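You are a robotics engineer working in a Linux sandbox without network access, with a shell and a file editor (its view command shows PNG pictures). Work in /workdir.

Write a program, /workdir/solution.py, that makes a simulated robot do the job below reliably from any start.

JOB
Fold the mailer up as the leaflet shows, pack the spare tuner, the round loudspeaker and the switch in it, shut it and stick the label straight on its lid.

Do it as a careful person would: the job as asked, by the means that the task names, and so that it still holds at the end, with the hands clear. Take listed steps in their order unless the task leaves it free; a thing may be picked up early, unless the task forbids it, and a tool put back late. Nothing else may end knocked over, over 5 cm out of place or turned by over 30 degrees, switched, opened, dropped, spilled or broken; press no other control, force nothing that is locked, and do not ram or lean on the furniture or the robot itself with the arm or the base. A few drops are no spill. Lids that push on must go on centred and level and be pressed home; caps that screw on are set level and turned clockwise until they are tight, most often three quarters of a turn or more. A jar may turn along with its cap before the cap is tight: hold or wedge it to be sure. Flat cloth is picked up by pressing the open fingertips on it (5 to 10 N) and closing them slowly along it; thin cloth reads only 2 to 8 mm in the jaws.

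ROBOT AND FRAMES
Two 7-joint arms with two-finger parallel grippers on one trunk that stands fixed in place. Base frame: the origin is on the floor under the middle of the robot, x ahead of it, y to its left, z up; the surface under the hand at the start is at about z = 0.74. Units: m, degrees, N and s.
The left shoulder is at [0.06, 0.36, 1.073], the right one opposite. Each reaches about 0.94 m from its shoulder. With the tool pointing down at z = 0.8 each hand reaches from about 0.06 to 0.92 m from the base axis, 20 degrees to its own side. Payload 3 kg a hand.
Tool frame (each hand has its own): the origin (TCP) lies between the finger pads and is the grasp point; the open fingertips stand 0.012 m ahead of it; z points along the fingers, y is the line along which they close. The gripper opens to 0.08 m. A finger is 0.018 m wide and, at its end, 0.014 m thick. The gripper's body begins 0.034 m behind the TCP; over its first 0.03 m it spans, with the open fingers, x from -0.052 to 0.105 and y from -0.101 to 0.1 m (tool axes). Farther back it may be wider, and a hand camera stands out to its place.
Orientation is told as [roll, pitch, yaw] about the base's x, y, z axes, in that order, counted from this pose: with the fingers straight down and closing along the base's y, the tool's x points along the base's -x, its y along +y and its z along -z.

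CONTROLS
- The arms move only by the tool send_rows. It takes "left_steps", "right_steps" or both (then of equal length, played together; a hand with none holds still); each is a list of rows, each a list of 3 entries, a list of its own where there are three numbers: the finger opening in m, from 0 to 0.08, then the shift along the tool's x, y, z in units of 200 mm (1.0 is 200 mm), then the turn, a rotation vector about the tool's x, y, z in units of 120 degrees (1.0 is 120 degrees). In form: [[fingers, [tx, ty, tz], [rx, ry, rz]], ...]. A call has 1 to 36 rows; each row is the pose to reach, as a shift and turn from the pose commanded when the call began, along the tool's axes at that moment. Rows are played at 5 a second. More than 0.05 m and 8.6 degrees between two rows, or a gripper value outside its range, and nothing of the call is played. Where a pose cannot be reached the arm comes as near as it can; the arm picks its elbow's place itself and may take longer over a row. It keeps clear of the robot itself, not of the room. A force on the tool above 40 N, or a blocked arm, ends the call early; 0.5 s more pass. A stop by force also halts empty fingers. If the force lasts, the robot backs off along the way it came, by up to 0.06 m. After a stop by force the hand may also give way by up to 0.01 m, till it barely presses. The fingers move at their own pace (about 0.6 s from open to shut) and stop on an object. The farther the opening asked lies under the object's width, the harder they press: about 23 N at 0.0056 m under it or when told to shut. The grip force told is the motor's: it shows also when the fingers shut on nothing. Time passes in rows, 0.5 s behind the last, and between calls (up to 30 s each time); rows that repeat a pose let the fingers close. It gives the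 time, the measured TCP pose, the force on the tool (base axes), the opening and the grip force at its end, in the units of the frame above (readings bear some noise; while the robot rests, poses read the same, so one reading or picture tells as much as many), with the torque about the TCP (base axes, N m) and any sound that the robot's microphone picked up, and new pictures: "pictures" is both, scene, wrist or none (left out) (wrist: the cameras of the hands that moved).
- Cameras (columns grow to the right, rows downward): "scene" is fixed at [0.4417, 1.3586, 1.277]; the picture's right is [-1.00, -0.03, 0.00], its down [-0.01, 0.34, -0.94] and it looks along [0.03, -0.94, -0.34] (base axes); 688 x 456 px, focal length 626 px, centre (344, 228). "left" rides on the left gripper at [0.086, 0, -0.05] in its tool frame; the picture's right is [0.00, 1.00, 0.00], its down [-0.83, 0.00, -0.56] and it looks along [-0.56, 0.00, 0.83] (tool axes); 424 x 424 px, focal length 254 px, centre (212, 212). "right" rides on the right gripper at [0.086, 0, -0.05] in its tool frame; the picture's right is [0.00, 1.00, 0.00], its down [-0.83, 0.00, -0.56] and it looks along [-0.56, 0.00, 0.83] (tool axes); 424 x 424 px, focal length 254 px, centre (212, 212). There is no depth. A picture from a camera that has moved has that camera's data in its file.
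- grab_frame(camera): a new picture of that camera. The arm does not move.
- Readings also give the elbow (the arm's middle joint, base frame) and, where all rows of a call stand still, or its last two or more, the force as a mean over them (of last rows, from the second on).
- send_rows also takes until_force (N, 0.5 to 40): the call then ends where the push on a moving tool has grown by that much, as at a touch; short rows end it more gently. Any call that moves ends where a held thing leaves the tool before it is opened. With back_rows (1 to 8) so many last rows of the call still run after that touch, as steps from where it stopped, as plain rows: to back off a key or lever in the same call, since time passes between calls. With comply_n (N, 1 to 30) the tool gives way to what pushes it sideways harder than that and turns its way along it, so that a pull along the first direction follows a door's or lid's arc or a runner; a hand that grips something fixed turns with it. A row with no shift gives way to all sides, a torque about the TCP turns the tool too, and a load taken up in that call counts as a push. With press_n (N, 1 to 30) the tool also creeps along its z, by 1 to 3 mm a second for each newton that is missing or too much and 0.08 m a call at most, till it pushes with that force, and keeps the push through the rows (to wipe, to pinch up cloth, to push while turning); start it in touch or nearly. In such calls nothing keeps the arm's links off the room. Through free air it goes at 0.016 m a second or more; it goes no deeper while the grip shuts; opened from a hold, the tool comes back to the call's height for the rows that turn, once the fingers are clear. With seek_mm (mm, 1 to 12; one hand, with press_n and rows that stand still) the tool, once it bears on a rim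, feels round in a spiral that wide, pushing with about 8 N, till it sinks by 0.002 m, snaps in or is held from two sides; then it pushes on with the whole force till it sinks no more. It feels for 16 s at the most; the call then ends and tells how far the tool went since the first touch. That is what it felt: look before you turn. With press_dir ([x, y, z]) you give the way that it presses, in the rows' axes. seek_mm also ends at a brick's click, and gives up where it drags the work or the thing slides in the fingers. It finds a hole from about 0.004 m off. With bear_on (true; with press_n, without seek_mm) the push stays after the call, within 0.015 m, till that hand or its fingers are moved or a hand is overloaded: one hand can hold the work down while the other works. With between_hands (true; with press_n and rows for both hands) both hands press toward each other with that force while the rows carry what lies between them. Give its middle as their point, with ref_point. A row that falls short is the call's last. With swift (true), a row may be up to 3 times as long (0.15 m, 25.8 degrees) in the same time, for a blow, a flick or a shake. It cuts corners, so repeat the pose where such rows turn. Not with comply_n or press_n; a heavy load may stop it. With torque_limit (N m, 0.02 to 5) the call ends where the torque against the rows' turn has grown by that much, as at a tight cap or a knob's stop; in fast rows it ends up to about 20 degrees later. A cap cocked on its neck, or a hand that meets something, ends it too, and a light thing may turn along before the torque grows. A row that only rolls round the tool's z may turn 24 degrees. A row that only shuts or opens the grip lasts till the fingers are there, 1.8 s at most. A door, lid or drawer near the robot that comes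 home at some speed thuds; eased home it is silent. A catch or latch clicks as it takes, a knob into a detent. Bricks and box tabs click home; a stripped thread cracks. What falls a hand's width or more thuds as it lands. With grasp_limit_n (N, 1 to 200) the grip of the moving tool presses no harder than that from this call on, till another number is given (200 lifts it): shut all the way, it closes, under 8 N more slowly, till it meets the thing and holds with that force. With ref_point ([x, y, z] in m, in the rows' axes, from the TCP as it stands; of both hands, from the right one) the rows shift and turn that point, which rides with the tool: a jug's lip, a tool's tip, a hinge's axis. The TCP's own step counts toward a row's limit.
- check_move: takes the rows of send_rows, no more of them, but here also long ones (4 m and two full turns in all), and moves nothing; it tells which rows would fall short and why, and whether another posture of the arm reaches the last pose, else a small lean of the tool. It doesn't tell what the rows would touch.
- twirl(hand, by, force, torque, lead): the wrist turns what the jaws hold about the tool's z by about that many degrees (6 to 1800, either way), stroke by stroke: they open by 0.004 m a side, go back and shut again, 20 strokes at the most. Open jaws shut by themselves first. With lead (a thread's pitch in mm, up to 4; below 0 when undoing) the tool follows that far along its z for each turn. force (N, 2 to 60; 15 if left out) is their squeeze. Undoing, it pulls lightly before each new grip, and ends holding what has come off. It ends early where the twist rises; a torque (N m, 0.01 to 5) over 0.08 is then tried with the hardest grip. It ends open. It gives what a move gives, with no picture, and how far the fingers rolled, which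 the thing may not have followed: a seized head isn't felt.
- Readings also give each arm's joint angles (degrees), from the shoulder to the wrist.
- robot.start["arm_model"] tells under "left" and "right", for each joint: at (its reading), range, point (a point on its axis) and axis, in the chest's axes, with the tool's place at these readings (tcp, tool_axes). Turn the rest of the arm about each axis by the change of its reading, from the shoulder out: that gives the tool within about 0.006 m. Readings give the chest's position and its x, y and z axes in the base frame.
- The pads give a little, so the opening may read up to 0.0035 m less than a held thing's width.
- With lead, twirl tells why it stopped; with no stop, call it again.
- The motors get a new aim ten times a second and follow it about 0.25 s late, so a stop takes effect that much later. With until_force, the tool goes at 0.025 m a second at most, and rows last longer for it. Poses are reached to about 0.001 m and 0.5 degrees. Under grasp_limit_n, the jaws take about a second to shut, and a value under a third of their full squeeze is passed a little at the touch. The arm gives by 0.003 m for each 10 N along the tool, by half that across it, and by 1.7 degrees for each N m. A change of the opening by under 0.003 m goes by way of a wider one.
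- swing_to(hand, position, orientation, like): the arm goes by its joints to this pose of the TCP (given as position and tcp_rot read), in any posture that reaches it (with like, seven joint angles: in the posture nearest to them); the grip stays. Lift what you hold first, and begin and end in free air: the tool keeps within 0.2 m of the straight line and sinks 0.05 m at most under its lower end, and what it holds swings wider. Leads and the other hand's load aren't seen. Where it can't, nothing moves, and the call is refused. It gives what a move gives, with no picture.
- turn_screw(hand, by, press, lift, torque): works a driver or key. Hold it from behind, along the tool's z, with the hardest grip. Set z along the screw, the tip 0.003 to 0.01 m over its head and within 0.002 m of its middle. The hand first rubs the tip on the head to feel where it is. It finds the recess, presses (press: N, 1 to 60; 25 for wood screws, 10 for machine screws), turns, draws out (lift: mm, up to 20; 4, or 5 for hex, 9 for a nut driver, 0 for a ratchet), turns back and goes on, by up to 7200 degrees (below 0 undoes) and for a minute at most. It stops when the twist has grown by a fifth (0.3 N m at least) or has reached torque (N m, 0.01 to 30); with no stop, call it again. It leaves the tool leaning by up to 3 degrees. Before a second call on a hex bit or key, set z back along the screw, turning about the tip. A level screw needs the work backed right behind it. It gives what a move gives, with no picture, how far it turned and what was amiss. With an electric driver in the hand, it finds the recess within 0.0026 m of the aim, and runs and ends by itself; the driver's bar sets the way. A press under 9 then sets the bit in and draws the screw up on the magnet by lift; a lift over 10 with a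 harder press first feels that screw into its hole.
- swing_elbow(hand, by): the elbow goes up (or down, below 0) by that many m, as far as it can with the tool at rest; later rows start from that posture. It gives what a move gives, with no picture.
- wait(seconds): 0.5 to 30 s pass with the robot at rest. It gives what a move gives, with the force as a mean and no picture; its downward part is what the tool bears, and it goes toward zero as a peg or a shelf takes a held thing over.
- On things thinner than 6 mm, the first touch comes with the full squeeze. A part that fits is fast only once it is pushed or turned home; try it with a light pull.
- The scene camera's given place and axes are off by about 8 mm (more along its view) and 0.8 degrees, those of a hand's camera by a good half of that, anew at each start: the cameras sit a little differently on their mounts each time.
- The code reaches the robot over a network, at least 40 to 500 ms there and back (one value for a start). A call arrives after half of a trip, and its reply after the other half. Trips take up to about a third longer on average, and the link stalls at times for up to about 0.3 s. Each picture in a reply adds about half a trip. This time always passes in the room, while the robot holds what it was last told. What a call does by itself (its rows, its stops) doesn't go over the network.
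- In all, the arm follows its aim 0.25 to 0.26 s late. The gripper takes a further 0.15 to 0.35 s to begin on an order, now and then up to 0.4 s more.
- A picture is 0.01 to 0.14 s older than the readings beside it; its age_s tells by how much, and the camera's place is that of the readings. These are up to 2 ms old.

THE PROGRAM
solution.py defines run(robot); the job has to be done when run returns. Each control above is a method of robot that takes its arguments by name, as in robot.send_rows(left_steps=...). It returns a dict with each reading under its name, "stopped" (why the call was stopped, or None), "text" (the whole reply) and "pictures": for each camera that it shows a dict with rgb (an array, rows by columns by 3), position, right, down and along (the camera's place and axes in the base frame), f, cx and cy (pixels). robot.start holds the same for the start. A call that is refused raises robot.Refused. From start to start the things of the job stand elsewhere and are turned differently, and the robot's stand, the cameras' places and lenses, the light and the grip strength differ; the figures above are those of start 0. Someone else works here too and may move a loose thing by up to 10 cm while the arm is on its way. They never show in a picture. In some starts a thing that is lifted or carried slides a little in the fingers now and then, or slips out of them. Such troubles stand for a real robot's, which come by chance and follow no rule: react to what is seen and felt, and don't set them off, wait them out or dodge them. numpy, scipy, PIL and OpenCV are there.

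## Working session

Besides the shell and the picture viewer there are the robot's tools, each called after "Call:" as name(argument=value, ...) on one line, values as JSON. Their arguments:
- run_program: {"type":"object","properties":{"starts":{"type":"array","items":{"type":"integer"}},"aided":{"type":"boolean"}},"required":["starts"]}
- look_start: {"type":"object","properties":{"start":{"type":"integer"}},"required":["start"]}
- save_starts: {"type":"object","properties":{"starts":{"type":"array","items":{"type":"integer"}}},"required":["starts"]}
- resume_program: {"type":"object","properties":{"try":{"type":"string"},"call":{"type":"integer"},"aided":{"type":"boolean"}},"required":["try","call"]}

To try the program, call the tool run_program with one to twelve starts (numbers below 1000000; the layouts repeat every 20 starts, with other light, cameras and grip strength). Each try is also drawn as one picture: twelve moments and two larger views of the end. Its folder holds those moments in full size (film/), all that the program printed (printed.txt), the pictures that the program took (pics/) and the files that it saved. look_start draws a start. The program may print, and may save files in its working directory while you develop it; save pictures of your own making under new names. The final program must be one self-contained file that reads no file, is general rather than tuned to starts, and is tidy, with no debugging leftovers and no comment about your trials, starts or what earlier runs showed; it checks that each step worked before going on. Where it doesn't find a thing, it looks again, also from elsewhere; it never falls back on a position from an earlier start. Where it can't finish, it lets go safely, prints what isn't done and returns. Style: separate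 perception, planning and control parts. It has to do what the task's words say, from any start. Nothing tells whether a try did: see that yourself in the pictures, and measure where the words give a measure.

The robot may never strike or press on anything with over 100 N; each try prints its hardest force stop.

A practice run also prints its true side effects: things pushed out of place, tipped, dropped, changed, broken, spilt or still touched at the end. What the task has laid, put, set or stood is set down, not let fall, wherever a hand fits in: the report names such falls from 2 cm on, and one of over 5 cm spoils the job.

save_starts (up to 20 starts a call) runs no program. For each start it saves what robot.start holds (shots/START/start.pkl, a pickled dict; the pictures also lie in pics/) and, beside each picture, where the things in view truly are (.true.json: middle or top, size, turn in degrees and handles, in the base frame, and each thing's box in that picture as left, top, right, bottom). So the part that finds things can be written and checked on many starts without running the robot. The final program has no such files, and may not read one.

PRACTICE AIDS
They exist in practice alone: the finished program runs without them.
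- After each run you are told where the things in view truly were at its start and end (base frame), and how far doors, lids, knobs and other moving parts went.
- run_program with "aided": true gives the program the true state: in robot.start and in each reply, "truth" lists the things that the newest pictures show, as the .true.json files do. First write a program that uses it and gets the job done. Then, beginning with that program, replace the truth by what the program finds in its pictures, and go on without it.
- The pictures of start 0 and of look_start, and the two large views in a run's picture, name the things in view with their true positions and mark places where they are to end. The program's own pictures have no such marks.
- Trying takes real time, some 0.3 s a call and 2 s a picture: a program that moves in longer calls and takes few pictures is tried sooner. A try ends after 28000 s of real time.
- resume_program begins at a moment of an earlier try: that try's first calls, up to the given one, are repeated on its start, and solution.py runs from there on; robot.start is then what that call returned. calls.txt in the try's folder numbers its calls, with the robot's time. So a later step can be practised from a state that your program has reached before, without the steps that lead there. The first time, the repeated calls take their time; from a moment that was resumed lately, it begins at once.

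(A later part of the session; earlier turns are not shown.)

View /workdir/view/m.png

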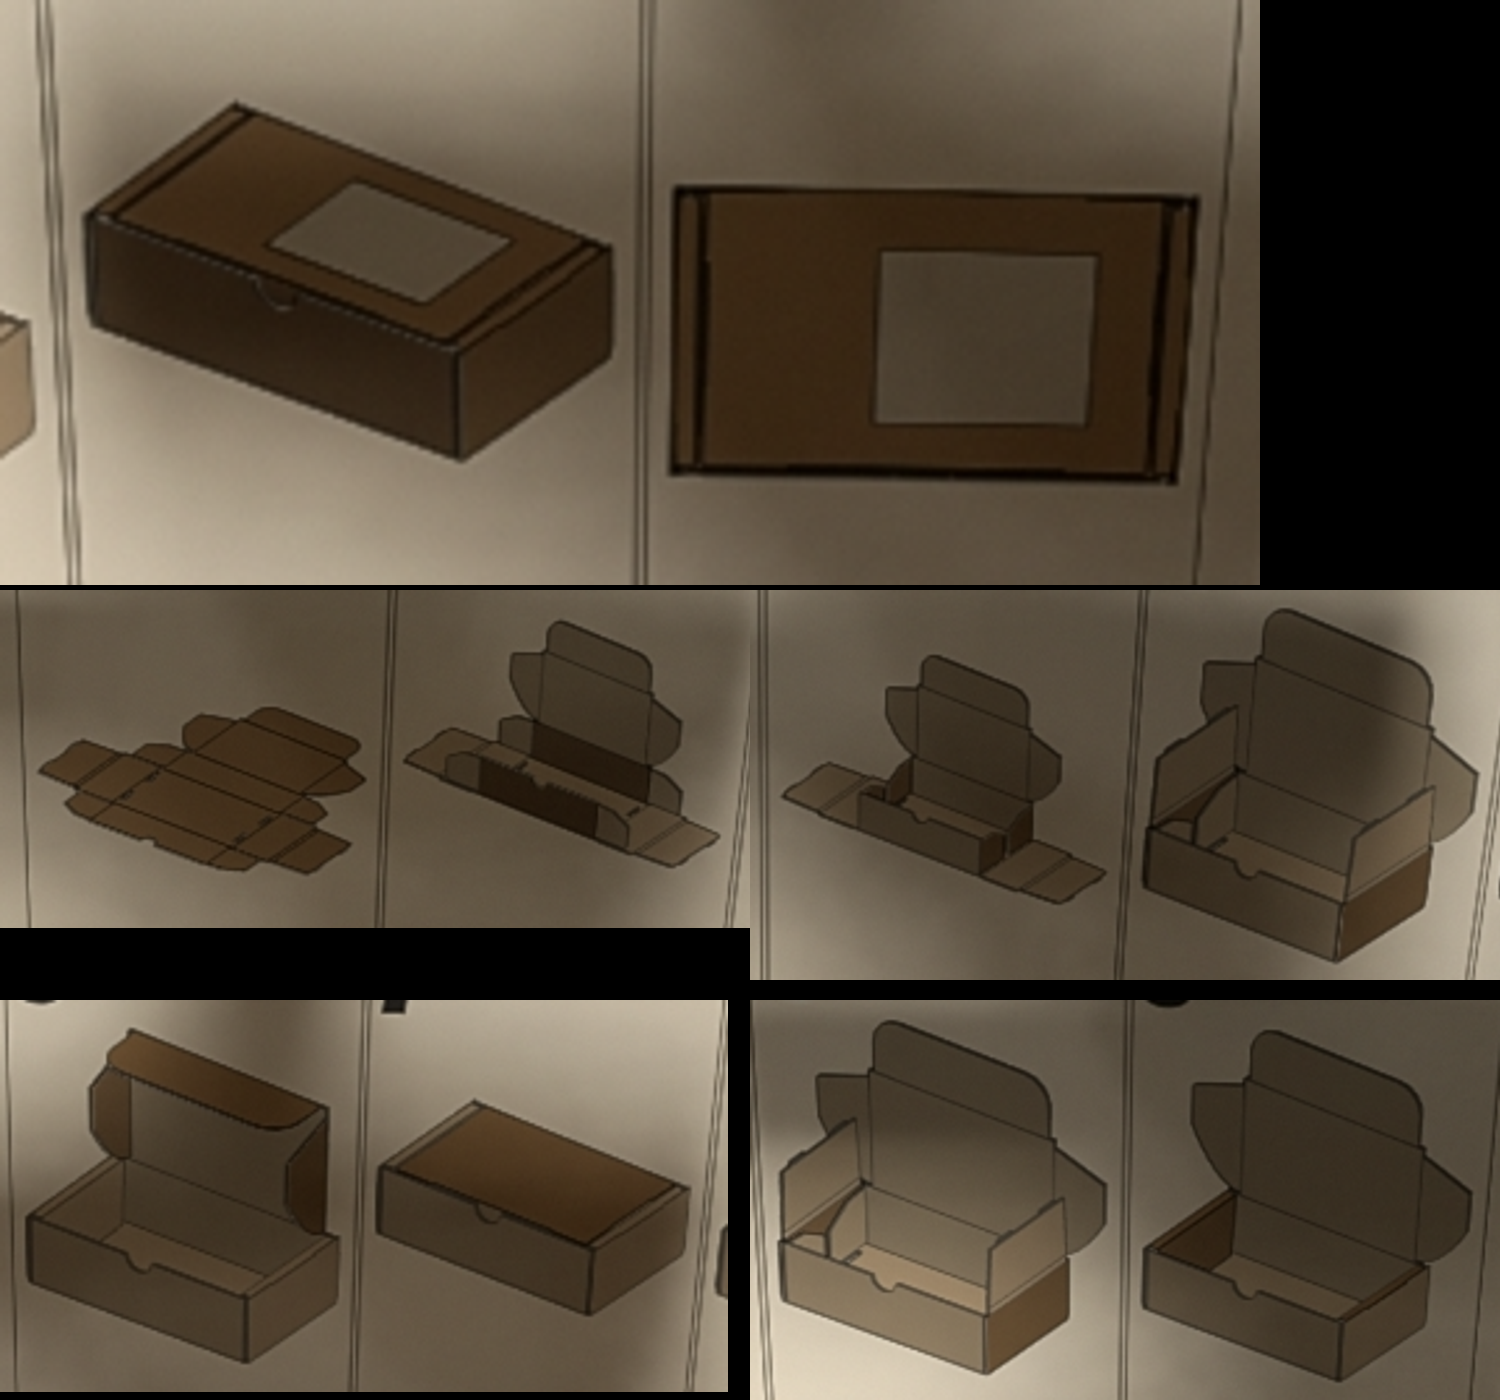

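View /workdir/view/m2.png

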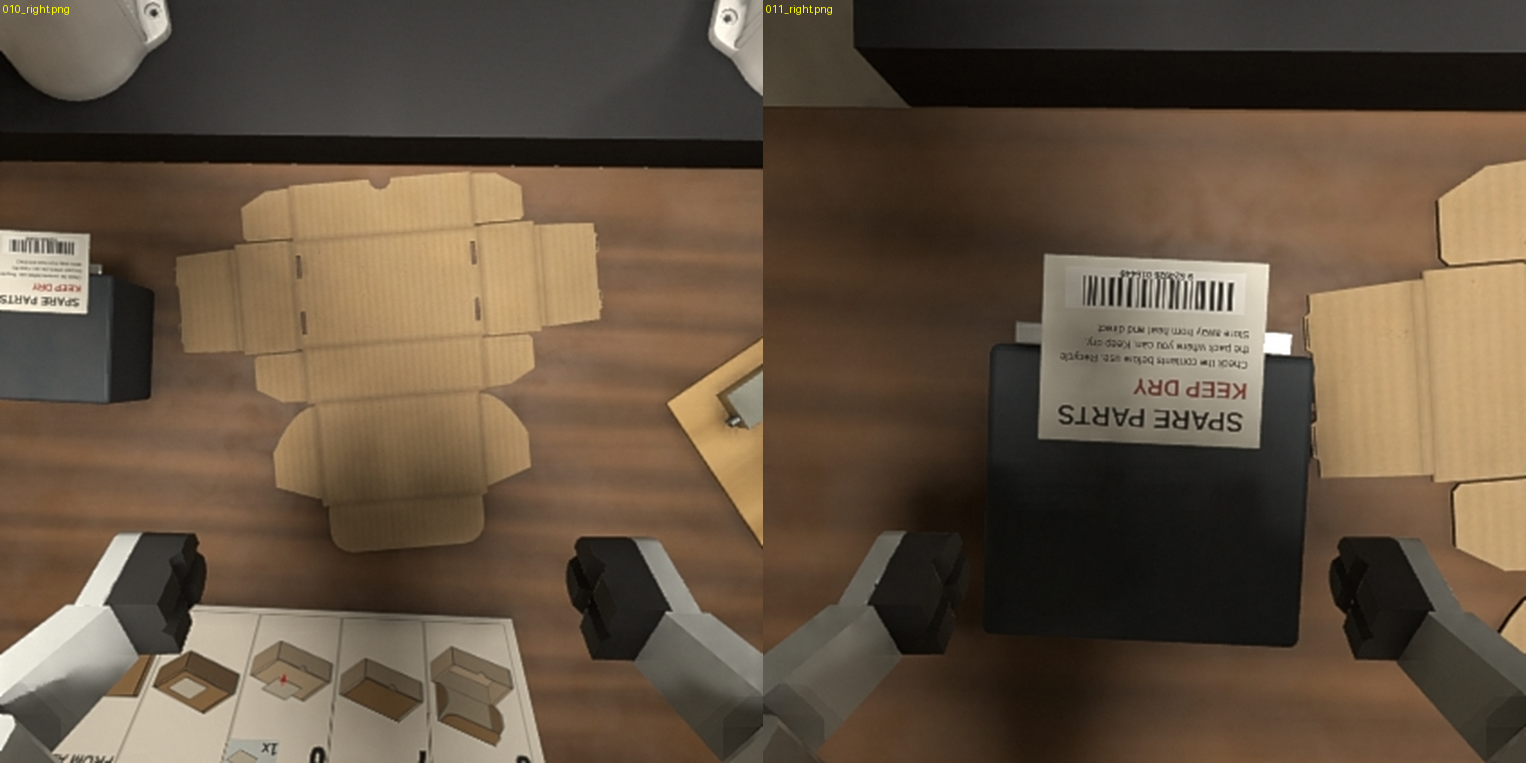

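```bash
cd /workdir; python3 -c "
from PIL import Image
import pickle
ims=[Image.fromarray(pickle.load(open(f'shots/{s}/start.pkl','rb'))['pictures']['right']['rgb']).rotate(180).crop((0,0,424,300)) for s in range(20)]
W=Image.new('RGB',(424*4,300*5))
for i,im in enumerate(ims): W.paste(im,((i%4)*424,(i//4)*300))
W.save(f'view/m.png')
"
```

```text
(no output)
```

View /workdir/view/m.png

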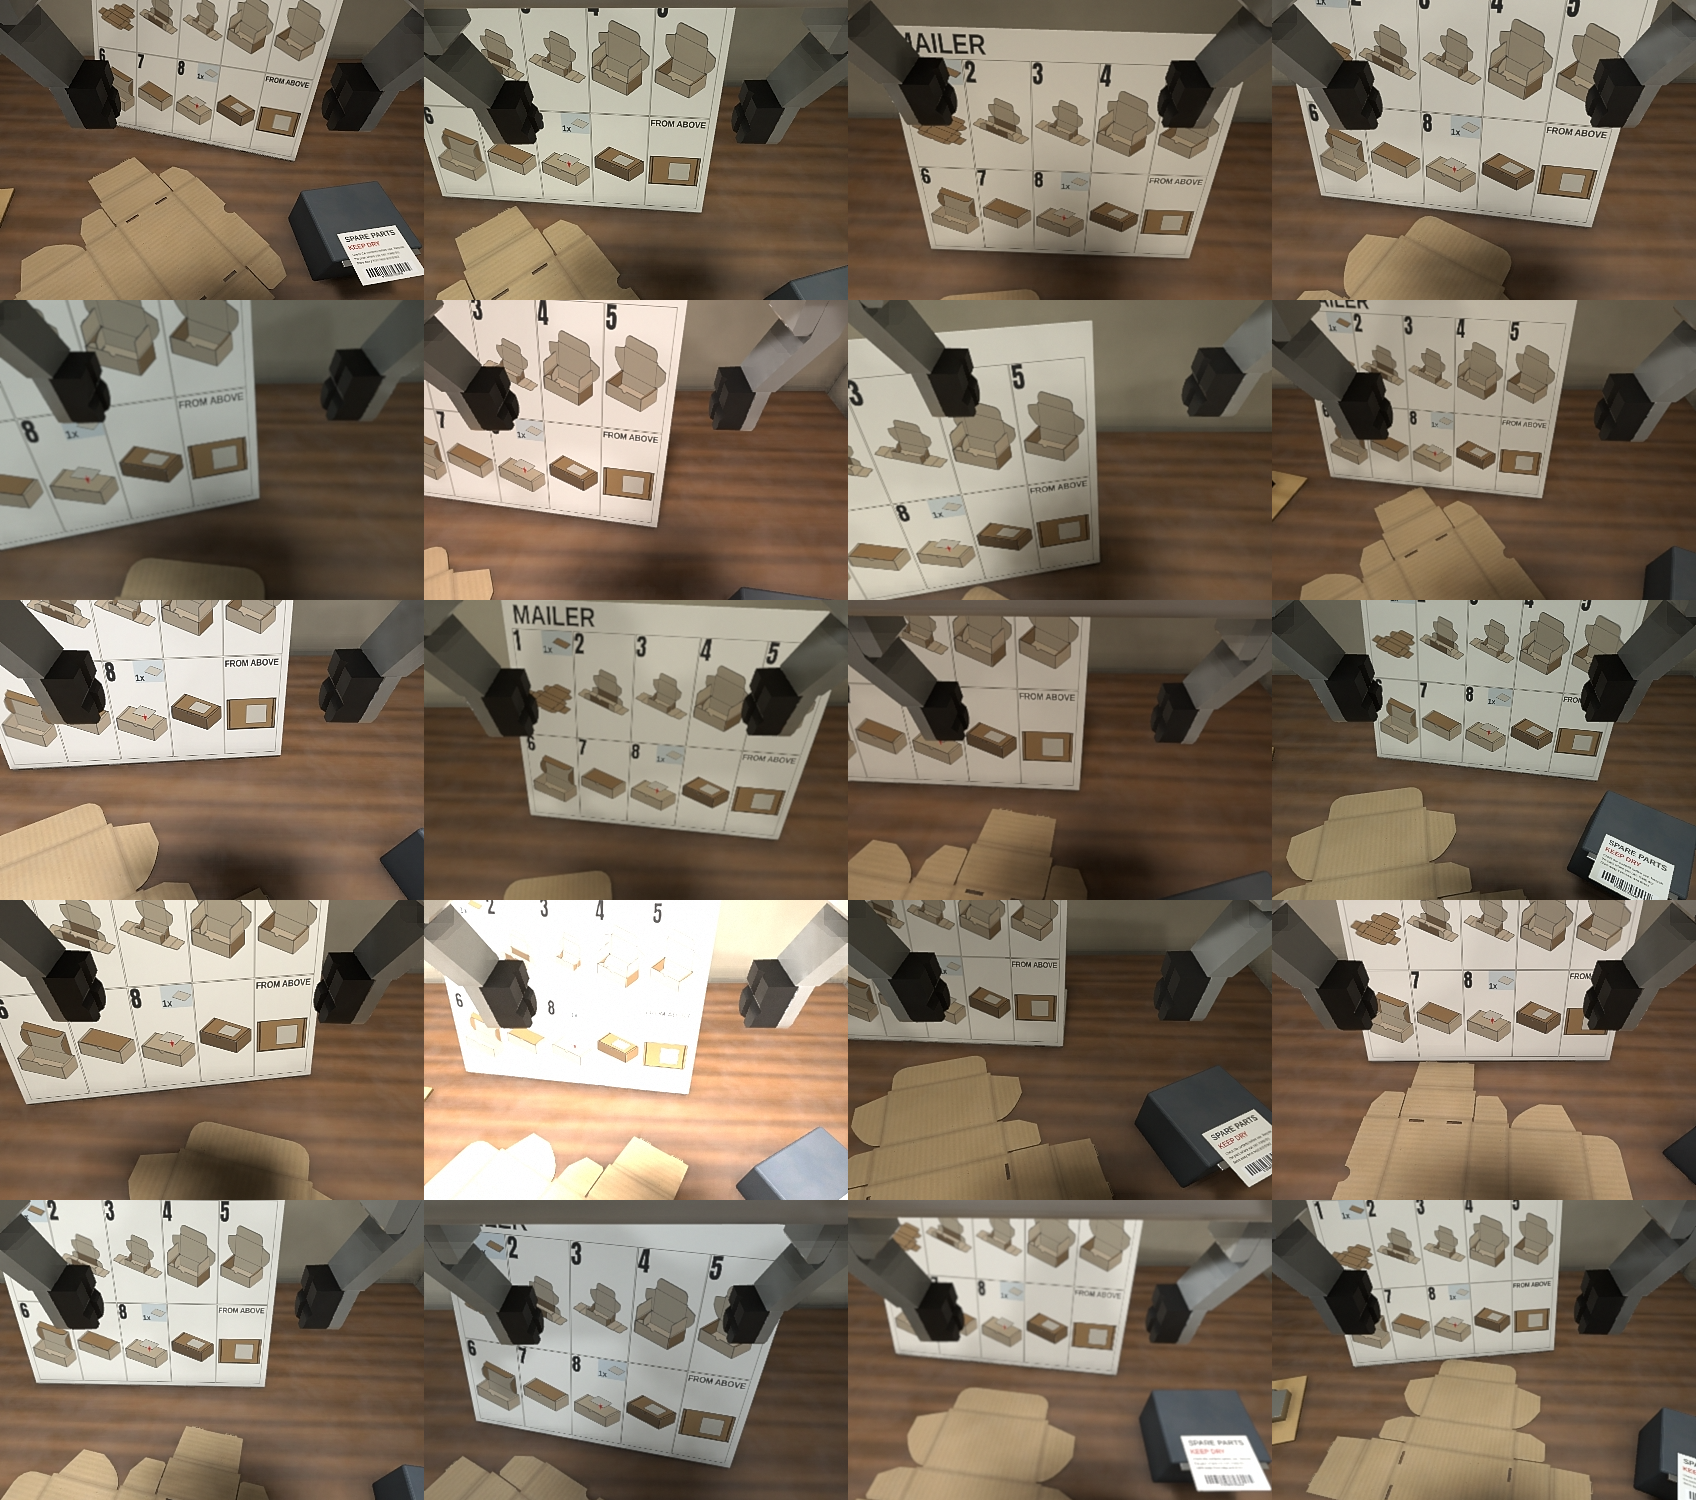

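```bash
cd /workdir; python3 -c "import mujoco" ; python3 -c "import matplotlib"; python3 -c "import numba"; which gcc cc g++; python3 -c "import cv2,scipy,numpy;print(cv2.__version__,scipy.__version__,numpy.__version__)"
cat > dev/lib.py <<'E'
import numpy as np, json, pickle, cv2
from scipy.spatial.transform import Rotation as Rot
from PIL import Image
np.set_printoptions(precision=4,suppress=True,linewidth=200)
R0=np.diag([-1.,1,-1])
def rpy2R(r): return Rot.from_euler('xyz',r,degrees=True).as_matrix()@R0
def R2rpy(R): return Rot.from_matrix(R@R0.T).as_euler('xyz',degrees=True)
def rot(ax,deg):
    ax=np.array(ax,float); return Rot.from_rotvec(ax/np.linalg.norm(ax)*np.radians(deg)).as_matrix()
def Rx(d): return rot([1,0,0],d)
def Ry(d): return rot([0,1,0],d)
def Rz(d): return rot([0,0,1],d)
def V(*a): return np.array(a,float)
def unit(v): v=np.array(v,float); return v/np.linalg.norm(v)
def axes(z,x):
    z=unit(z); x=np.array(x,float); x=unit(x-z*(x@z)); return np.array([x,np.cross(z,x),z]).T
CAMP=np.array([0.086,0,-0.05])
CAMR=np.array([[0,1,0],[-0.8264,0,-0.5632],[-0.5632,0,0.8264]]).T
def campose(pos,target,right):
    pos=np.array(pos,float)
    a=unit(np.array(target)-pos); r=np.array(right,float); r=unit(r-a*(r@a)); d=np.cross(a,r)
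    R=np.array([r,d,a]).T@CAMR.T
    R=Rot.from_matrix(R).as_matrix()
    return pos-R@CAMP,R
H=('left','right')
class Ctl:
    def __init__(s,robot):
        s.robot=robot; s.r=robot.start; s.cmd={}; s.g={}; s.truth={}; s.n=0
        for h in H: s.sync(h); s.g[h]=min(0.08,max(0,s.r[h+'_gripper_width']))
        s.note(s.r)
    def note(s,r):
        if 'left_position' in r: s.r=r
        for t in r.get('truth') or []: s.truth[t['name']]=t
    def pose(s,h): return np.array(s.r[h+'_position']),rpy2R(s.r[h+'_tcp_rot'])
    def force(s,h): return np.array(s.r[h+'_ft_force'])
    def sync(s,h): s.cmd[h]=s.pose(h)
    def move(s,left=None,right=None,v=0.2,w=38,hold=0,pictures=None,**kw):
        """left/right: lists of (p,R[,g]) of equal length"""
        P={h:q for h,q in (('left',left),('right',right)) if q is not None}
        for h in P:
            if isinstance(P[h],tuple): P[h]=[P[h]]
        N=max(len(q) for q in P.values())
        seq={h:[] for h in P}; cur={h:(*s.cmd[h],s.g[h]) for h in P}
        for k in range(N):
            tg={}; n=1
            for h in P:
                q=P[h][min(k,len(P[h])-1)]
                tg[h]=(np.array(q[0],float),q[1],q[2] if len(q)>2 else cur[h][2])
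                d=np.linalg.norm(tg[h][0]-cur[h][0]); a=np.degrees(Rot.from_matrix(cur[h][1].T@tg[h][1]).magnitude())
                n=max(n,int(np.ceil(d/(v/5)-1e-6)),int(np.ceil(a/(w/5)-1e-6)))
            for h in P:
                rv=Rot.from_matrix(cur[h][1].T@tg[h][1]).as_rotvec()
                for i in range(1,n+1):
                    seq[h].append((cur[h][0]+(tg[h][0]-cur[h][0])*i/n,cur[h][1]@Rot.from_rotvec(rv*i/n).as_matrix(),cur[h][2]+(tg[h][2]-cur[h][2])*i/n))
                cur[h]=tg[h]
        for h in P: seq[h]+=[seq[h][-1]]*hold
        tot=len(seq[h]); i=0
        while i<tot:
            j=min(tot,i+36)
            for h in P:
                for k in range(i,j):
                    if np.degrees(Rot.from_matrix(s.cmd[h][1].T@seq[h][k][1]).magnitude())>170: j=min(j,k)
            args={}
            for h in P:
                p0,Ra=s.cmd[h]
                args[h+'_steps']=[[float(g),(Ra.T@(p-p0)/0.2).tolist(),(Rot.from_matrix(Ra.T@R).as_rotvec(degrees=True)/120).tolist()] for p,R,g in seq[h][i:j]]
            if j==tot and pictures: args['pictures']=pictures
            r=s.robot.send_rows(**args,**kw); s.note(r); s.n+=1
            for h in P:
                s.cmd[h]=seq[h][j-1][:2]; s.g[h]=seq[h][j-1][2]
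            if r['stopped'] or 'press_n' in kw or 'comply_n' in kw:
                for h in P: s.sync(h)
            if r['stopped']:
                if 'until_force' not in kw: print('  STOP call',s.n,r['stopped'])
                break
            i=j
        return r
    def grip(s,h,g,n=4,**kw):
        s.g[h]=g; return s.move(**{h:(*s.cmd[h],g)},hold=n-1,**kw)
    def grab(s,cam):
        r=s.robot.grab_frame(camera=cam); s.note(r); s.n+=1; return r
    def wait(s,t):
        r=s.robot.wait(seconds=t); s.note(r); s.n+=1; return r
    def err(s,h):
        p,R=s.pose(h); return (p-s.cmd[h][0])*1000,Rot.from_matrix(R@s.cmd[h][1].T).as_rotvec(degrees=True)
    def angles(s):
        ab=lambda n:''.join(w[0] for w in n.split()[1:]) if len(n.split())>2 else n.split()[1]
        return ' '.join(f"{ab(n)}={t['now']:.0f}" for n,t in sorted(s.truth.items()) if 'now' in t)
E
cat > dev/x1.py <<'E'
def run(robot):
    c=Ctl(robot)
    tc=V(0.42,0.0,1.0)
    c.move(right=(tc,R0,0.03))
    print(c.err('right'))
    # left camera looks at the right fingers
    for pos,tgt,right in [((0.42,0.30,0.99),(0.42,0,1.05),(1,0,0)),((0.42,0.17,0.985),(0.42,0,1.0),(1,0,0))]:
        p,R=campose(pos,tgt,right); print(p,R2rpy(R))
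        r=c.move(left=(p,R),pictures='wrist'); print(c.err('left'))
        for yaw in (45,90,):
            c.move(right=(tc,Rz(yaw)@R0)); c.grab('left'); print(c.err('right'))
        c.move(right=(tc,R0))
    p,R=campose((0.42,0.17,0.985),(0.42,0,1.0),(1,0,0))
    r=c.grab('scene'); print(r['text']); print([k for k in r])
    c.move(left=(V(0.4,0.4,1.05),R0))
    # table probing with the shut fingers
    for name,Rt in [('flat',R0)]+[(f'roll{a}',Rx(a)@R0) for a in (10,20,30,45)]+[(f'pitch{a}',Ry(a)@R0) for a in (10,20,30,45,60)]:
        p=V(0.50,-0.27,0.775)
        c.move(right=(p+V(0,0,0.1 if name=='flat' else 0.01),Rt,0.0)); c.move(right=(p,Rt,0.0))
        r=c.move(right=(p-V(0,0,0.04),Rt),v=0.01,until_force=2)
        c.wait(0.6)
        print(name,c.pose('right')[0],c.r['right_tcp_rot'],c.force('right'),c.r['right_moment'],r['stopped'],c.r['right_gripper_width'])
        c.move(right=(p,Rt)); print('   err',c.err('right')); c.sync('right')
E
cat dev/lib.py dev/x1.py > solution.py
```

```text
4.12.0 1.16.1 2.3.5
Traceback (most recent call last):
  File "<string>", line 1, in <module>
    import matplotlib
ModuleNotFoundError: No module named 'matplotlib'
Traceback (most recent call last):
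  File "<string>", line 1, in <module>
    import numba
ModuleNotFoundError: No module named 'numba'
which: no gcc in (/usr/local/sbin:/usr/local/bin:/usr/sbin:/usr/bin:/sbin:/bin)
which: no cc in (/usr/local/sbin:/usr/local/bin:/usr/sbin:/usr/bin:/sbin:/bin)
which: no g++ in (/usr/local/sbin:/usr/local/bin:/usr/sbin:/usr/bin:/sbin:/bin)
```

Call:
run_program(starts=[2], aided=true)

```text
start 2: the program ran to its end; ended at 100 s after 65 calls; force stops 3, the hardest at 46 N; side effects: none; picture: runs/003_start2/film.png
truly, at the start (base frame, m): mailer middle [0.314, -0.048, 0.741], turned -85.0 degrees; spare tuner middle [0.418, 0.311, 0.753], turned -145.0 degrees; mailer inside top [0.318, -0.048, 0.743], turned -85.0 degrees; round loudspeaker middle [0.481, 0.36, 0.757], turned 125.0 degrees; switch middle [0.546, 0.406, 0.755], turned 125.0 degrees; label middle [0.317, -0.341, 0.815], turned -92.0 degrees; order board middle [0.481, 0.36, 0.743], turned 125.0 degrees; mailer leaflet middle [0.733, -0.134, 0.873], turned -92.0 degrees; mailer right lid wing middle [0.484, -0.135, 0.741], turned to 0.0 degrees (shut 90.0, open 0.0); mailer tuck flap middle [0.549, -0.027, 0.741], turned to -0.0 degrees (shut 90.0, open 0.0); mailer lid middle [0.473, -0.034, 0.741], turned to -0.0 degrees (shut 90.0, open 0.0); mailer right back ear middle [0.403, -0.154, 0.741], turned to 0.0 degrees (shut 90.0, open 0.0); mailer back wall middle [0.395, -0.041, 0.741], turned to -0.0 degrees (shut 90.0, open 0.0); mailer left inner wall middle [0.297, 0.133, 0.741], turned to 0.0 degrees (shut 90.0, open 0.0); mailer left lid wing middle [0.465, 0.068, 0.741], turned to 0.0 degrees (shut 90.0, open 0.0); mailer right outer wall middle [0.325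, -0.169, 0.741], turned to -0.0 degrees (shut 90.0, open 0.0)
truly, at the end (base frame, m): mailer middle [0.314, -0.048, 0.741], turned -85.0 degrees; spare tuner middle [0.418, 0.311, 0.753], turned -145.0 degrees; mailer inside top [0.318, -0.048, 0.743], turned -85.0 degrees; round loudspeaker middle [0.481, 0.36, 0.757], turned 125.0 degrees; switch middle [0.546, 0.406, 0.755], turned 125.0 degrees; label middle [0.317, -0.341, 0.815], turned -92.0 degrees; mailer right lid wing middle [0.484, -0.135, 0.741], turned to 0.0 degrees (shut 90.0, open 0.0); label feeder middle [0.367, -0.342, 0.777], turned -92.0 degrees; mailer right back ear middle [0.403, -0.154, 0.741], turned to 0.0 degrees (shut 90.0, open 0.0); mailer right inner wall middle [0.33, -0.23, 0.741], turned to 0.0 degrees (shut 90.0, open 0.0); mailer right wall top middle [0.328, -0.199, 0.741], turned to 0.0 degrees (shut 90.0, open 0.0); mailer right outer wall middle [0.325, -0.169, 0.741], turned to -0.0 degrees (shut 90.0, open 0.0); mailer lid middle [0.473, -0.034, 0.741], turned to -0.0 degrees (shut 90.0, open 0.0); mailer tuck flap middle [0.549, -0.027, 0.741], turned to -0.0 degrees (shut 90.0, open 0.0); mailer back wall middle [0.395, -0.041, 0.741], turned to -0.0 degrees (shut 90.0, open 0.0); mailer right front ear middle [0.245, -0.168, 0.741], turned to -0.0 degrees (shut 90.0, open 0.0)
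truly, parts that move: mailer right lid wing turns from 90 (shut) to 0 (open) degrees: 0 at the start, 0 to 0 on the way, 0 at the end; mailer tuck flap turns from 90 (shut) to 0 (open) degrees: -0 at the start, -0 to -0 on the way, -0 at the end; mailer lid turns from 90 (shut) to 0 (open) degrees: -0 at the start, -0 to -0 on the way, -0 at the end; mailer right back ear turns from 90 (shut) to 0 (open) degrees: 0 at the start, 0 to 0 on the way, 0 at the end; mailer back wall turns from 90 (shut) to 0 (open) degrees: -0 at the start, -0 to -0 on the way, -0 at the end; mailer left inner wall turns from 90 (shut) to 0 (open) degrees: 0 at the start, 0 to 0 on the way, 0 at the end; mailer left lid wing turns from 90 (shut) to 0 (open) degrees: 0 at the start, 0 to 0 on the way, 0 at the end; mailer right outer wall turns from 90 (shut) to 0 (open) degrees: -0 at the start, -0 to -0 on the way, -0 at the end
mit at 40 N (the readings are from after the stop); the commanded pose is now the measured one
roll30 [ 0.4999 -0.2698  0.7781] [29.9, 0.1, 0.0] [-0.8 -0.2  0.4] [0.01, 0.05, 0.01] stopped in row 2 (right hand): the force on the tool changed by as much as was asked; the commanded pose now lies on the row's line, as far along as the tool got 0.0001
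   err (array([-0.4,  0. ,  2.4]), array([-0.1994,  0.7002, -0.0988]))
roll45 [ 0.4991 -0.2682  0.7807] [42.8, 3.9, -1.7] [ 0.7 -0.1 -0.2] [0.01, 0.02, 0.01] stopped in row 2 (right hand): the force on the tool changed by as much as was asked; the commanded pose now lies on the row's line, as far along as the tool got 0.0001
   err (array([-0.8,  3. ,  7.2]), array([-1.6671,  3.1175, -1.1536]))
pitch10 [ 0.5023 -0.2723  0.7563] [2.1, 6.3, 1.3] [-0.5 -0.1  0.7] [0.02, 0.02, -0.01] stopped in row 8 (right hand): the force on the tool changed by as much as was asked; the commanded pose now lies on the row's line, as far along as the tool got 0.0001
   err (array([-0.3,  0.3,  0.4]), array([-0.2948, -0.201 ,  0.4516]))
pitch20 [ 0.5014 -0.2699  0.7547] [0.1, 20.3, -0.1] [ 0.2 -0.1 -0.8] [0.0, 0.0, 0.04] stopped in row 12 (right hand): the force on the tool changed by as much as was asked; the commanded pose now lies on the row's line, as far along as the tool got 0.0001
   err (array([-1. , -0.7,  0.3]), array([-0.0003, -0.2   , -0.2   ]))
pitch30 [ 0.5005 -0.2695  0.7548] [0.1, 29.8, 0.4] [ 0.9  0.2 -0.5] [0.0, 0.03, 0.0] stopped in row 12 (right hand): the force on the tool changed by as much as was asked; the commanded pose now lies on the row's line, as far along as the tool got 0.0001
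   err (array([-0.6, -0.8,  0.4]), array([ 0.1732,  0.2998, -0.2005]))
pitch45 [ 0.4998 -0.2695  0.7551] [0.0, 45.0, -0.1] [-0.4  0.4  0.5] [0.01, 0.03, -0.03] stopped in row 12 (right hand): the force on the tool changed by as much as was asked; the commanded pose now lies on the row's line, as far along as the tool got 0.0001
   err (array([ 0. , -0.3, -1. ]), array([-0.0001, -0.1   , -0.1   ]))
  STOP call 62 stopped in row 1 (right hand): the arm was blocked; the commanded pose is now the measured one
pitch60 [ 0.5012 -0.2688  0.7623] [-0.5, 59.7, -0.5] [-0.6  0.   1. ] [0.02, -0.02, -0.04] stopped in row 11 (right hand): the force on the tool changed by as much as was asked; the commanded pose now lies on the row's line, as far along as the tool got 0.0001
   err (array([ 0.3, -0.3, -0.2]), array([-0.0992,  0.2003, -0.1266]))
```

View /workdir/view/m.png

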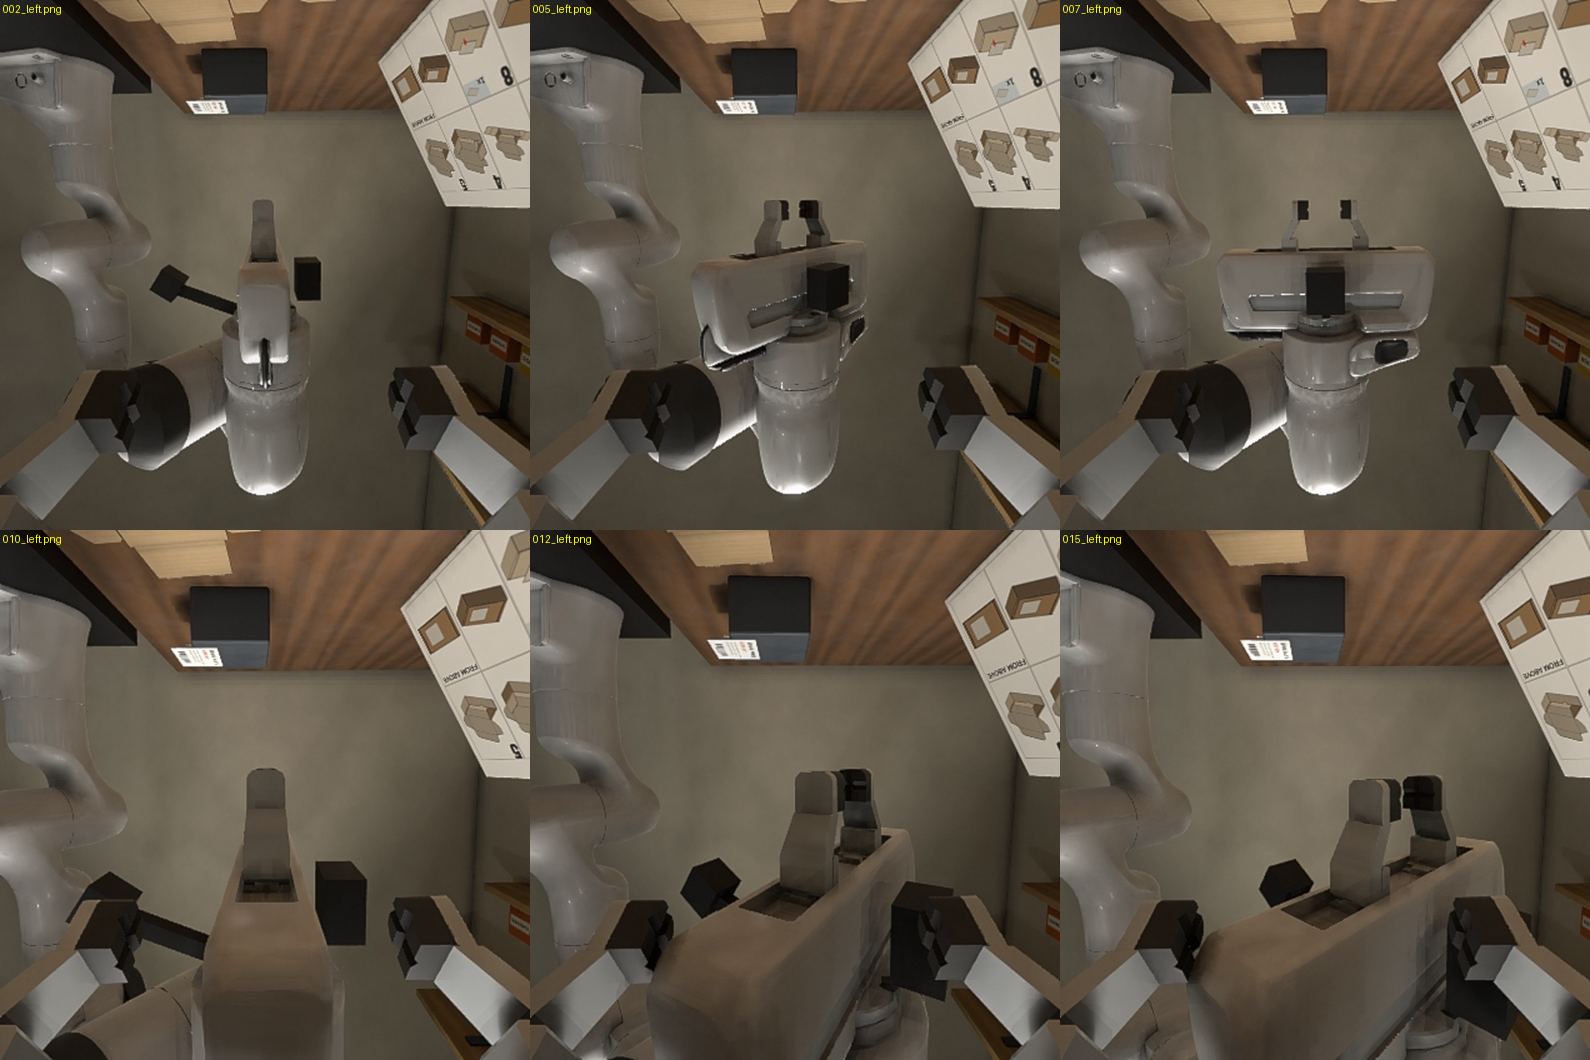

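View /workdir/runs/003_start2/film.png

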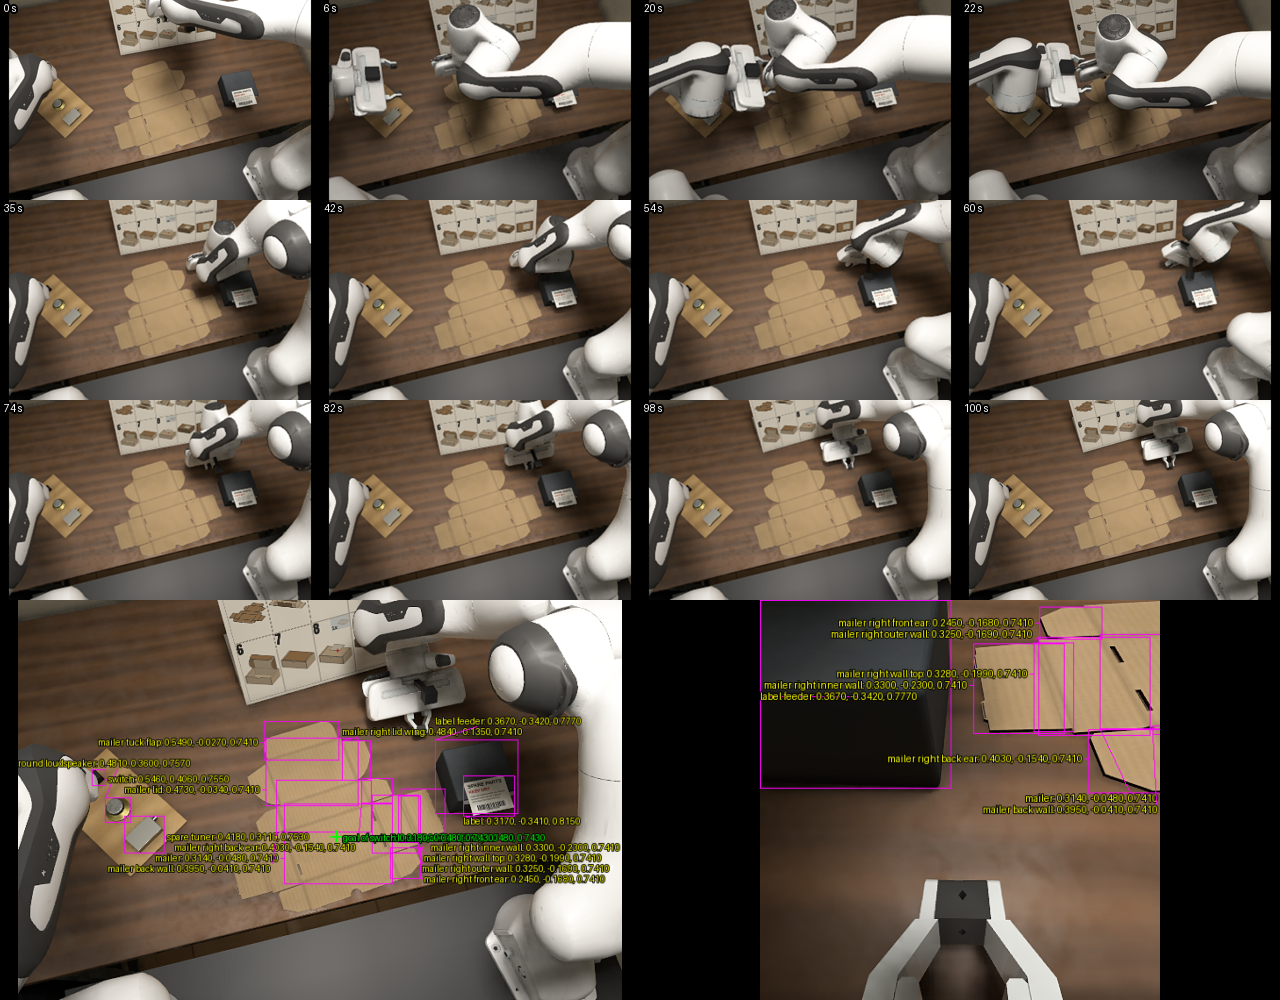

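```bash
cd /workdir; cat >> dev/lib.py <<'E'
FLAT={'back wall':((0,81.2),(0,53.5)),'front wall':((0,-80.8),(0,-53.5)),'lid':((0,160.2),(0,108.5)),'tuck flap':((0,236.2),(0,212))}
for sd,sg in (('left',-1),('right',1)):
    for n,cc,pp in (('back ear',(113.2,79.7),(90,81.8)),('front ear',(113.2,-79.6),(90,-81.8)),('inner wall',(182.1,0),(155.1,0)),('lid wing',(101.9,161.2),(82,158.7)),('outer wall',(121,0),(93.2,0)),('wall top',(151.8,0),(148.2,0))):
        FLAT[sd+' '+n]=((sg*cc[0],cc[1]),(sg*pp[0],pp[1]))
def true_frame(c,flat=True):
    A=[(0,0)];B=[c.truth['mailer']['centre'][:2]]
    for n,(cc,pp) in FLAT.items():
        t=c.truth.get('mailer '+n)
        if t and flat: A+=[cc,pp];B+=[t['centre'][:2],t['pivot'][:2]]
        elif t and n.split(' ',1)[-1] in('wall','outer wall'): A+=[pp];B+=[t['pivot'][:2]]
    A=np.array(A)/1000;B=np.array(B);a=A-A.mean(0);b=B-B.mean(0)
    yaw=np.degrees(np.arctan2((a[:,0]*b[:,1]-a[:,1]*b[:,0]).sum(),(a*b).sum())) if len(A)>2 else c.truth['mailer']['yaw']
    o=B.mean(0)-Rz(yaw)[:2,:2]@A.mean(0)
    return Frame(o,yaw)
class Frame:
    def __init__(s,o,yaw,z=0.74): s.o=V(o[0],o[1],z); s.yaw=yaw; s.R=Rz(yaw)
    def p(s,*q): return s.o+s.R@np.array(q,float).reshape(3)/1000
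    def inv(s,p): return s.R.T@(np.array(p)-s.o)*1000
    def pose(s,q,R,tip=(0,0,0)):
        Rb=s.R@R; return s.p(*q)-Rb@np.array(tip,float)/1000,Rb
E
cat > dev/x2.py <<'E'
def run(robot):
    c=Ctl(robot); M=true_frame(c); print(M.o,M.yaw)
    RL=axes((np.sin(np.radians(25)),0,-np.cos(np.radians(25))),(-1,0,0))
    RR=axes((0,0,-1),(1,0,0))
    def rep(t):
        print(t,'R',M.inv(c.pose('right')[0]).round(1),'F',(M.R.T@c.force('right')).round(1),'L',M.inv(c.pose('left')[0]).round(1),(M.R.T@c.force('left')).round(1),c.angles())
    c.move(left=(*M.pose((-70,0,100),RL),0.0),right=(*M.pose((60,-130,100),RR),0.0))
    c.move(left=M.pose((-70,0,20),RL),right=M.pose((60,-130,20),RR))
    c.move(left=M.pose((-70,0,12.5),RL),right=M.pose((60,-130,12.3),RR),v=0.02,hold=3); rep('down')
    for y in (-124,-122,-121,-120):
        c.move(right=M.pose((60,y,12.3),RR),v=0.02,hold=3); rep(y)
    def tip(a,r=53.3): return (60,-53.5-r*np.cos(np.radians(a)),0.3+r*np.sin(np.radians(a)))
    for a in (5,10,20,30):
        c.move(right=M.pose(tip(a),RR,(0,0,12))[:1][0:1] and (M.p(*(V(*tip(a))+V(0,-14,12))),M.R@RR),v=0.02,hold=3,pictures='scene'); rep(a)
    z=0.3+53.3*0.5+12
    for y in (-100,-90,-80,-70):
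        c.move(right=M.pose((60,y,z),RR),v=0.04,hold=5,pictures='scene'); rep(y)
    c.move(right=M.pose((60,-130,z),RR),v=0.04,hold=3,pictures='scene'); rep('rel')
    c.wait(10); c.grab('scene'); rep('10s')
    for y in (-60,-50,-40):
        c.move(right=M.pose((60,y,z),RR),v=0.06,hold=5,pictures='scene'); rep(y)
        c.move(right=M.pose((60,-130,z),RR),v=0.06,hold=3,pictures='scene'); rep('rel')
    c.wait(30); c.grab('scene'); rep('30s')
E
cat dev/lib.py dev/x2.py > solution.py
```

```text
(no output)
```

Call:
run_program(starts=[18], aided=true)

```text
start 18: the program ran to its end; ended at 92 s after 26 calls; force stops 0; side effects: pc mailer is still touched; picture: runs/004_start18/film.png
truly, at the start (base frame, m): mailer middle [0.438, 0.041, 0.741], turned -98.0 degrees; spare tuner middle [0.67, 0.503, 0.753], turned 65.0 degrees; mailer inside top [0.442, 0.041, 0.743], turned -98.0 degrees; round loudspeaker middle [0.641, 0.428, 0.757], turned -25.0 degrees; switch middle [0.608, 0.355, 0.755], turned -25.0 degrees; label middle [0.537, -0.276, 0.815], turned -89.0 degrees; mailer right back ear middle [0.501, -0.082, 0.741], turned to 0.0 degrees (shut 90.0, open 0.0); mailer right lid wing middle [0.584, -0.082, 0.741], turned to 0.0 degrees (shut 90.0, open 0.0); mailer right outer wall middle [0.422, -0.078, 0.741], turned to -0.0 degrees (shut 90.0, open 0.0); mailer right wall top middle [0.417, -0.109, 0.741], turned to 0.0 degrees (shut 90.0, open 0.0); mailer right inner wall middle [0.413, -0.139, 0.741], turned to 0.0 degrees (shut 90.0, open 0.0); mailer back wall middle [0.519, 0.03, 0.741], turned to -0.0 degrees (shut 90.0, open 0.0); mailer lid middle [0.597, 0.019, 0.741], turned to -0.0 degrees (shut 90.0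, open 0.0); label feeder middle [0.587, -0.276, 0.777], turned -89.0 degrees; mailer right front ear middle [0.344, -0.06, 0.741], turned to -0.0 degrees (shut 90.0, open 0.0); mailer left inner wall middle [0.463, 0.222, 0.741], turned to 0.0 degrees (shut 90.0, open 0.0)
truly, at the end (base frame, m): mailer middle [0.44, 0.041, 0.741], turned -98.0 degrees; spare tuner middle [0.67, 0.503, 0.753], turned 65.0 degrees; mailer inside top [0.444, 0.041, 0.743], turned -98.0 degrees; round loudspeaker middle [0.641, 0.428, 0.757], turned -25.0 degrees; switch middle [0.608, 0.355, 0.755], turned -25.0 degrees; label middle [0.537, -0.276, 0.815], turned -89.0 degrees; mailer left outer wall middle [0.456, 0.161, 0.742], turned to 0.0 degrees (shut 90.0, open 0.0); mailer right front ear middle [0.345, -0.06, 0.742], turned to -0.0 degrees (shut 90.0, open 0.0); mailer left wall top middle [0.46, 0.192, 0.742], turned to -0.0 degrees (shut 90.0, open 0.0); mailer front wall middle [0.36, 0.052, 0.742], turned to 1.3 degrees (shut 90.0, open 0.0); mailer left front ear middle [0.376, 0.164, 0.742], turned to 0.0 degrees (shut 90.0, open 0.0); mailer left back ear middle [0.534, 0.143, 0.742], turned to 0.0 degrees (shut 90.0, open 0.0); mailer back wall middle [0.52, 0.03, 0.741], turned to 0.0 degrees (shut 90.0, open 0.0); mailer left inner wall middle [0.464, 0.222, 0.742], turned to -0.0 degrees (shut 90.0, open 0.0); mailer right outer wall middle [0.423, -0.079, 0.742], turned to 0.0 degrees (shut 90.0, open 0.0); mailer right wall top middle [0.419, -0.109, 0.742], turned to -0.0 degrees (shut 90.0, open 0.0)
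truly, parts that move: mailer right back ear turns from 90 (shut) to 0 (open) degrees: 0 at the start, 0 to 0 on the way, 0 at the end; mailer right lid wing turns from 90 (shut) to 0 (open) degrees: 0 at the start, 0 to 0 on the way, 0 at the end; mailer right outer wall turns from 90 (shut) to 0 (open) degrees: -0 at the start, -0 to -0 on the way, 0 at the end; mailer right wall top turns from 90 (shut) to 0 (open) degrees: 0 at the start, 0 to 0 on the way, -0 at the end; mailer right inner wall turns from 90 (shut) to 0 (open) degrees: 0 at the start, 0 to 0 on the way, 0 at the end; mailer back wall turns from 90 (shut) to 0 (open) degrees: -0 at the start, -0 to -0 on the way, 0 at the end; mailer lid turns from 90 (shut) to 0 (open) degrees: -0 at the start, -0 to -0 on the way, -0 at the end; mailer right front ear turns from 90 (shut) to 0 (open) degrees: -0 at the start, -0 to -0 on the way, -0 at the end
.9] bw=0 fw=1 lbe=0 lfe=0 liw=-0 low=0 lwt=-0 lid=-0 rbe=0 rfe=0 riw=0 rlw=0 row=0 rwt=-0
30 R [  60.2 -114.5   39.1] F [ 0.1 -0.4  0. ] L [-69.8   0.   17.7] [-0.4 -2.7 13. ] bw=0 fw=1 lbe=0 lfe=0 liw=-0 low=0 lwt=-0 lid=-0 rbe=0 rfe=0 riw=0 rlw=0 row=0 rwt=-0
-100 R [  60.7 -100.6   39.3] F [-1.2  0.3  0. ] L [-69.8   0.   17.7] [ 0.3 -3.  13.9] bw=0 fw=1 lbe=0 lfe=0 liw=-0 low=0 lwt=-0 lid=-0 rbe=0 rfe=0 riw=0 rlw=0 row=0 rwt=-0
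-90 R [ 60.5 -90.6  38.3] F [-0.1  0.1 -0.4] L [-69.8   0.1  17.7] [ 0.5 -2.6 13.9] bw=0 fw=1 lbe=0 lfe=0 liw=-0 low=0 lwt=-0 lid=-0 rbe=0 rfe=0 riw=0 rlw=0 row=0 rwt=-0
-80 R [ 59.9 -81.1  38.5] F [-0.4 -0.5  0.6] L [-69.8   0.1  17.7] [-0.2 -2.1 13.5] bw=0 fw=1 lbe=0 lfe=0 liw=-0 low=0 lwt=-0 lid=-0 rbe=0 rfe=0 riw=0 rlw=0 row=0 rwt=-0
-70 R [ 59.5 -70.2  39. ] F [-0.1  0.9  0.3] L [-69.8   0.1  17.7] [-0.9 -2.  12.5] bw=0 fw=1 lbe=0 lfe=0 liw=-0 low=0 lwt=-0 lid=-0 rbe=0 rfe=0 riw=0 rlw=0 row=0 rwt=-0
rel R [  60.3 -129.9   38.9] F [-0.4  0.2 -0.3] L [-69.8   0.1  17.7] [-0.4 -2.6 13.3] bw=0 fw=1 lbe=0 lfe=0 liw=-0 low=0 lwt=-0 lid=-0 rbe=0 rfe=-0 riw=0 rlw=0 row=0 rwt=-0
10s R [  60.3 -129.9   38.9] F [-0.4  0.   0.1] L [-69.8   0.2  17.7] [ 0.2 -1.6 13.9] bw=0 fw=1 lbe=0 lfe=0 liw=-0 low=0 lwt=-0 lid=-0 rbe=0 rfe=-0 riw=0 rlw=0 row=0 rwt=-0
-60 R [ 60.2 -60.4  39. ] F [ 0.  -1.  -0.2] L [-69.8   0.3  17.7] [-0.2 -2.9 13.3] bw=0 fw=1 lbe=0 lfe=0 liw=-0 low=0 lwt=-0 lid=-0 rbe=0 rfe=-0 riw=0 rlw=0 row=0 rwt=-0
rel R [  60.5 -128.8   39.1] F [-0.8 -0.  -0.9] L [-69.8   0.3  17.7] [-0.5 -0.5 13.2] bw=0 fw=1 lbe=0 lfe=0 liw=-0 low=0 lwt=-0 lid=-0 rbe=0 rfe=-0 riw=0 rlw=0 row=0 rwt=-0
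-50 R [ 60.4 -50.9  39.6] F [ 0.1  0.5 -0.2] L [-69.8   0.3  17.7] [ 0.6 -1.4 12.8] bw=0 fw=1 lbe=0 lfe=0 liw=-0 low=0 lwt=-0 lid=-0 rbe=0 rfe=-0 riw=0 rlw=0 row=0 rwt=-0
rel R [  60.5 -130.3   39.1] F [ 0.5 -0.4 -0.6] L [-69.8   0.3  17.7] [ 0.4 -1.3 12.2] bw=0 fw=1 lbe=0 lfe=0 liw=-0 low=0 lwt=-0 lid=-0 rbe=0 rfe=-0 riw=0 rlw=0 row=0 rwt=-0
-40 R [ 60.7 -39.9  39.5] F [ 0.5 -0.   0.2] L [-69.8   0.3  17.7] [-0.4 -1.1 13.2] bw=0 fw=1 lbe=0 lfe=0 liw=-0 low=0 lwt=-0 lid=-0 rbe=0 rfe=-0 riw=0 rlw=0 row=0 rwt=-0
rel R [  60.4 -129.8   38.7] F [ 0.3  0.1 -0.6] L [-69.8   0.4  17.7] [ 0.1 -0.7 13.4] bw=0 fw=1 lbe=0 lfe=0 liw=-0 low=0 lwt=-0 lid=-0 rbe=0 rfe=-0 riw=0 rlw=0 row=0 rwt=-0
30s R [  60.4 -129.8   38.7] F [0.1 0.4 0. ] L [-69.8   0.5  17.7] [-0.6 -0.9 12.6] bw=0 fw=1 lbe=0 lfe=0 liw=-0 low=0 lwt=-0 lid=-0 rbe=0 rfe=-0 riw=0 rlw=0 row=0 rwt=-0
```

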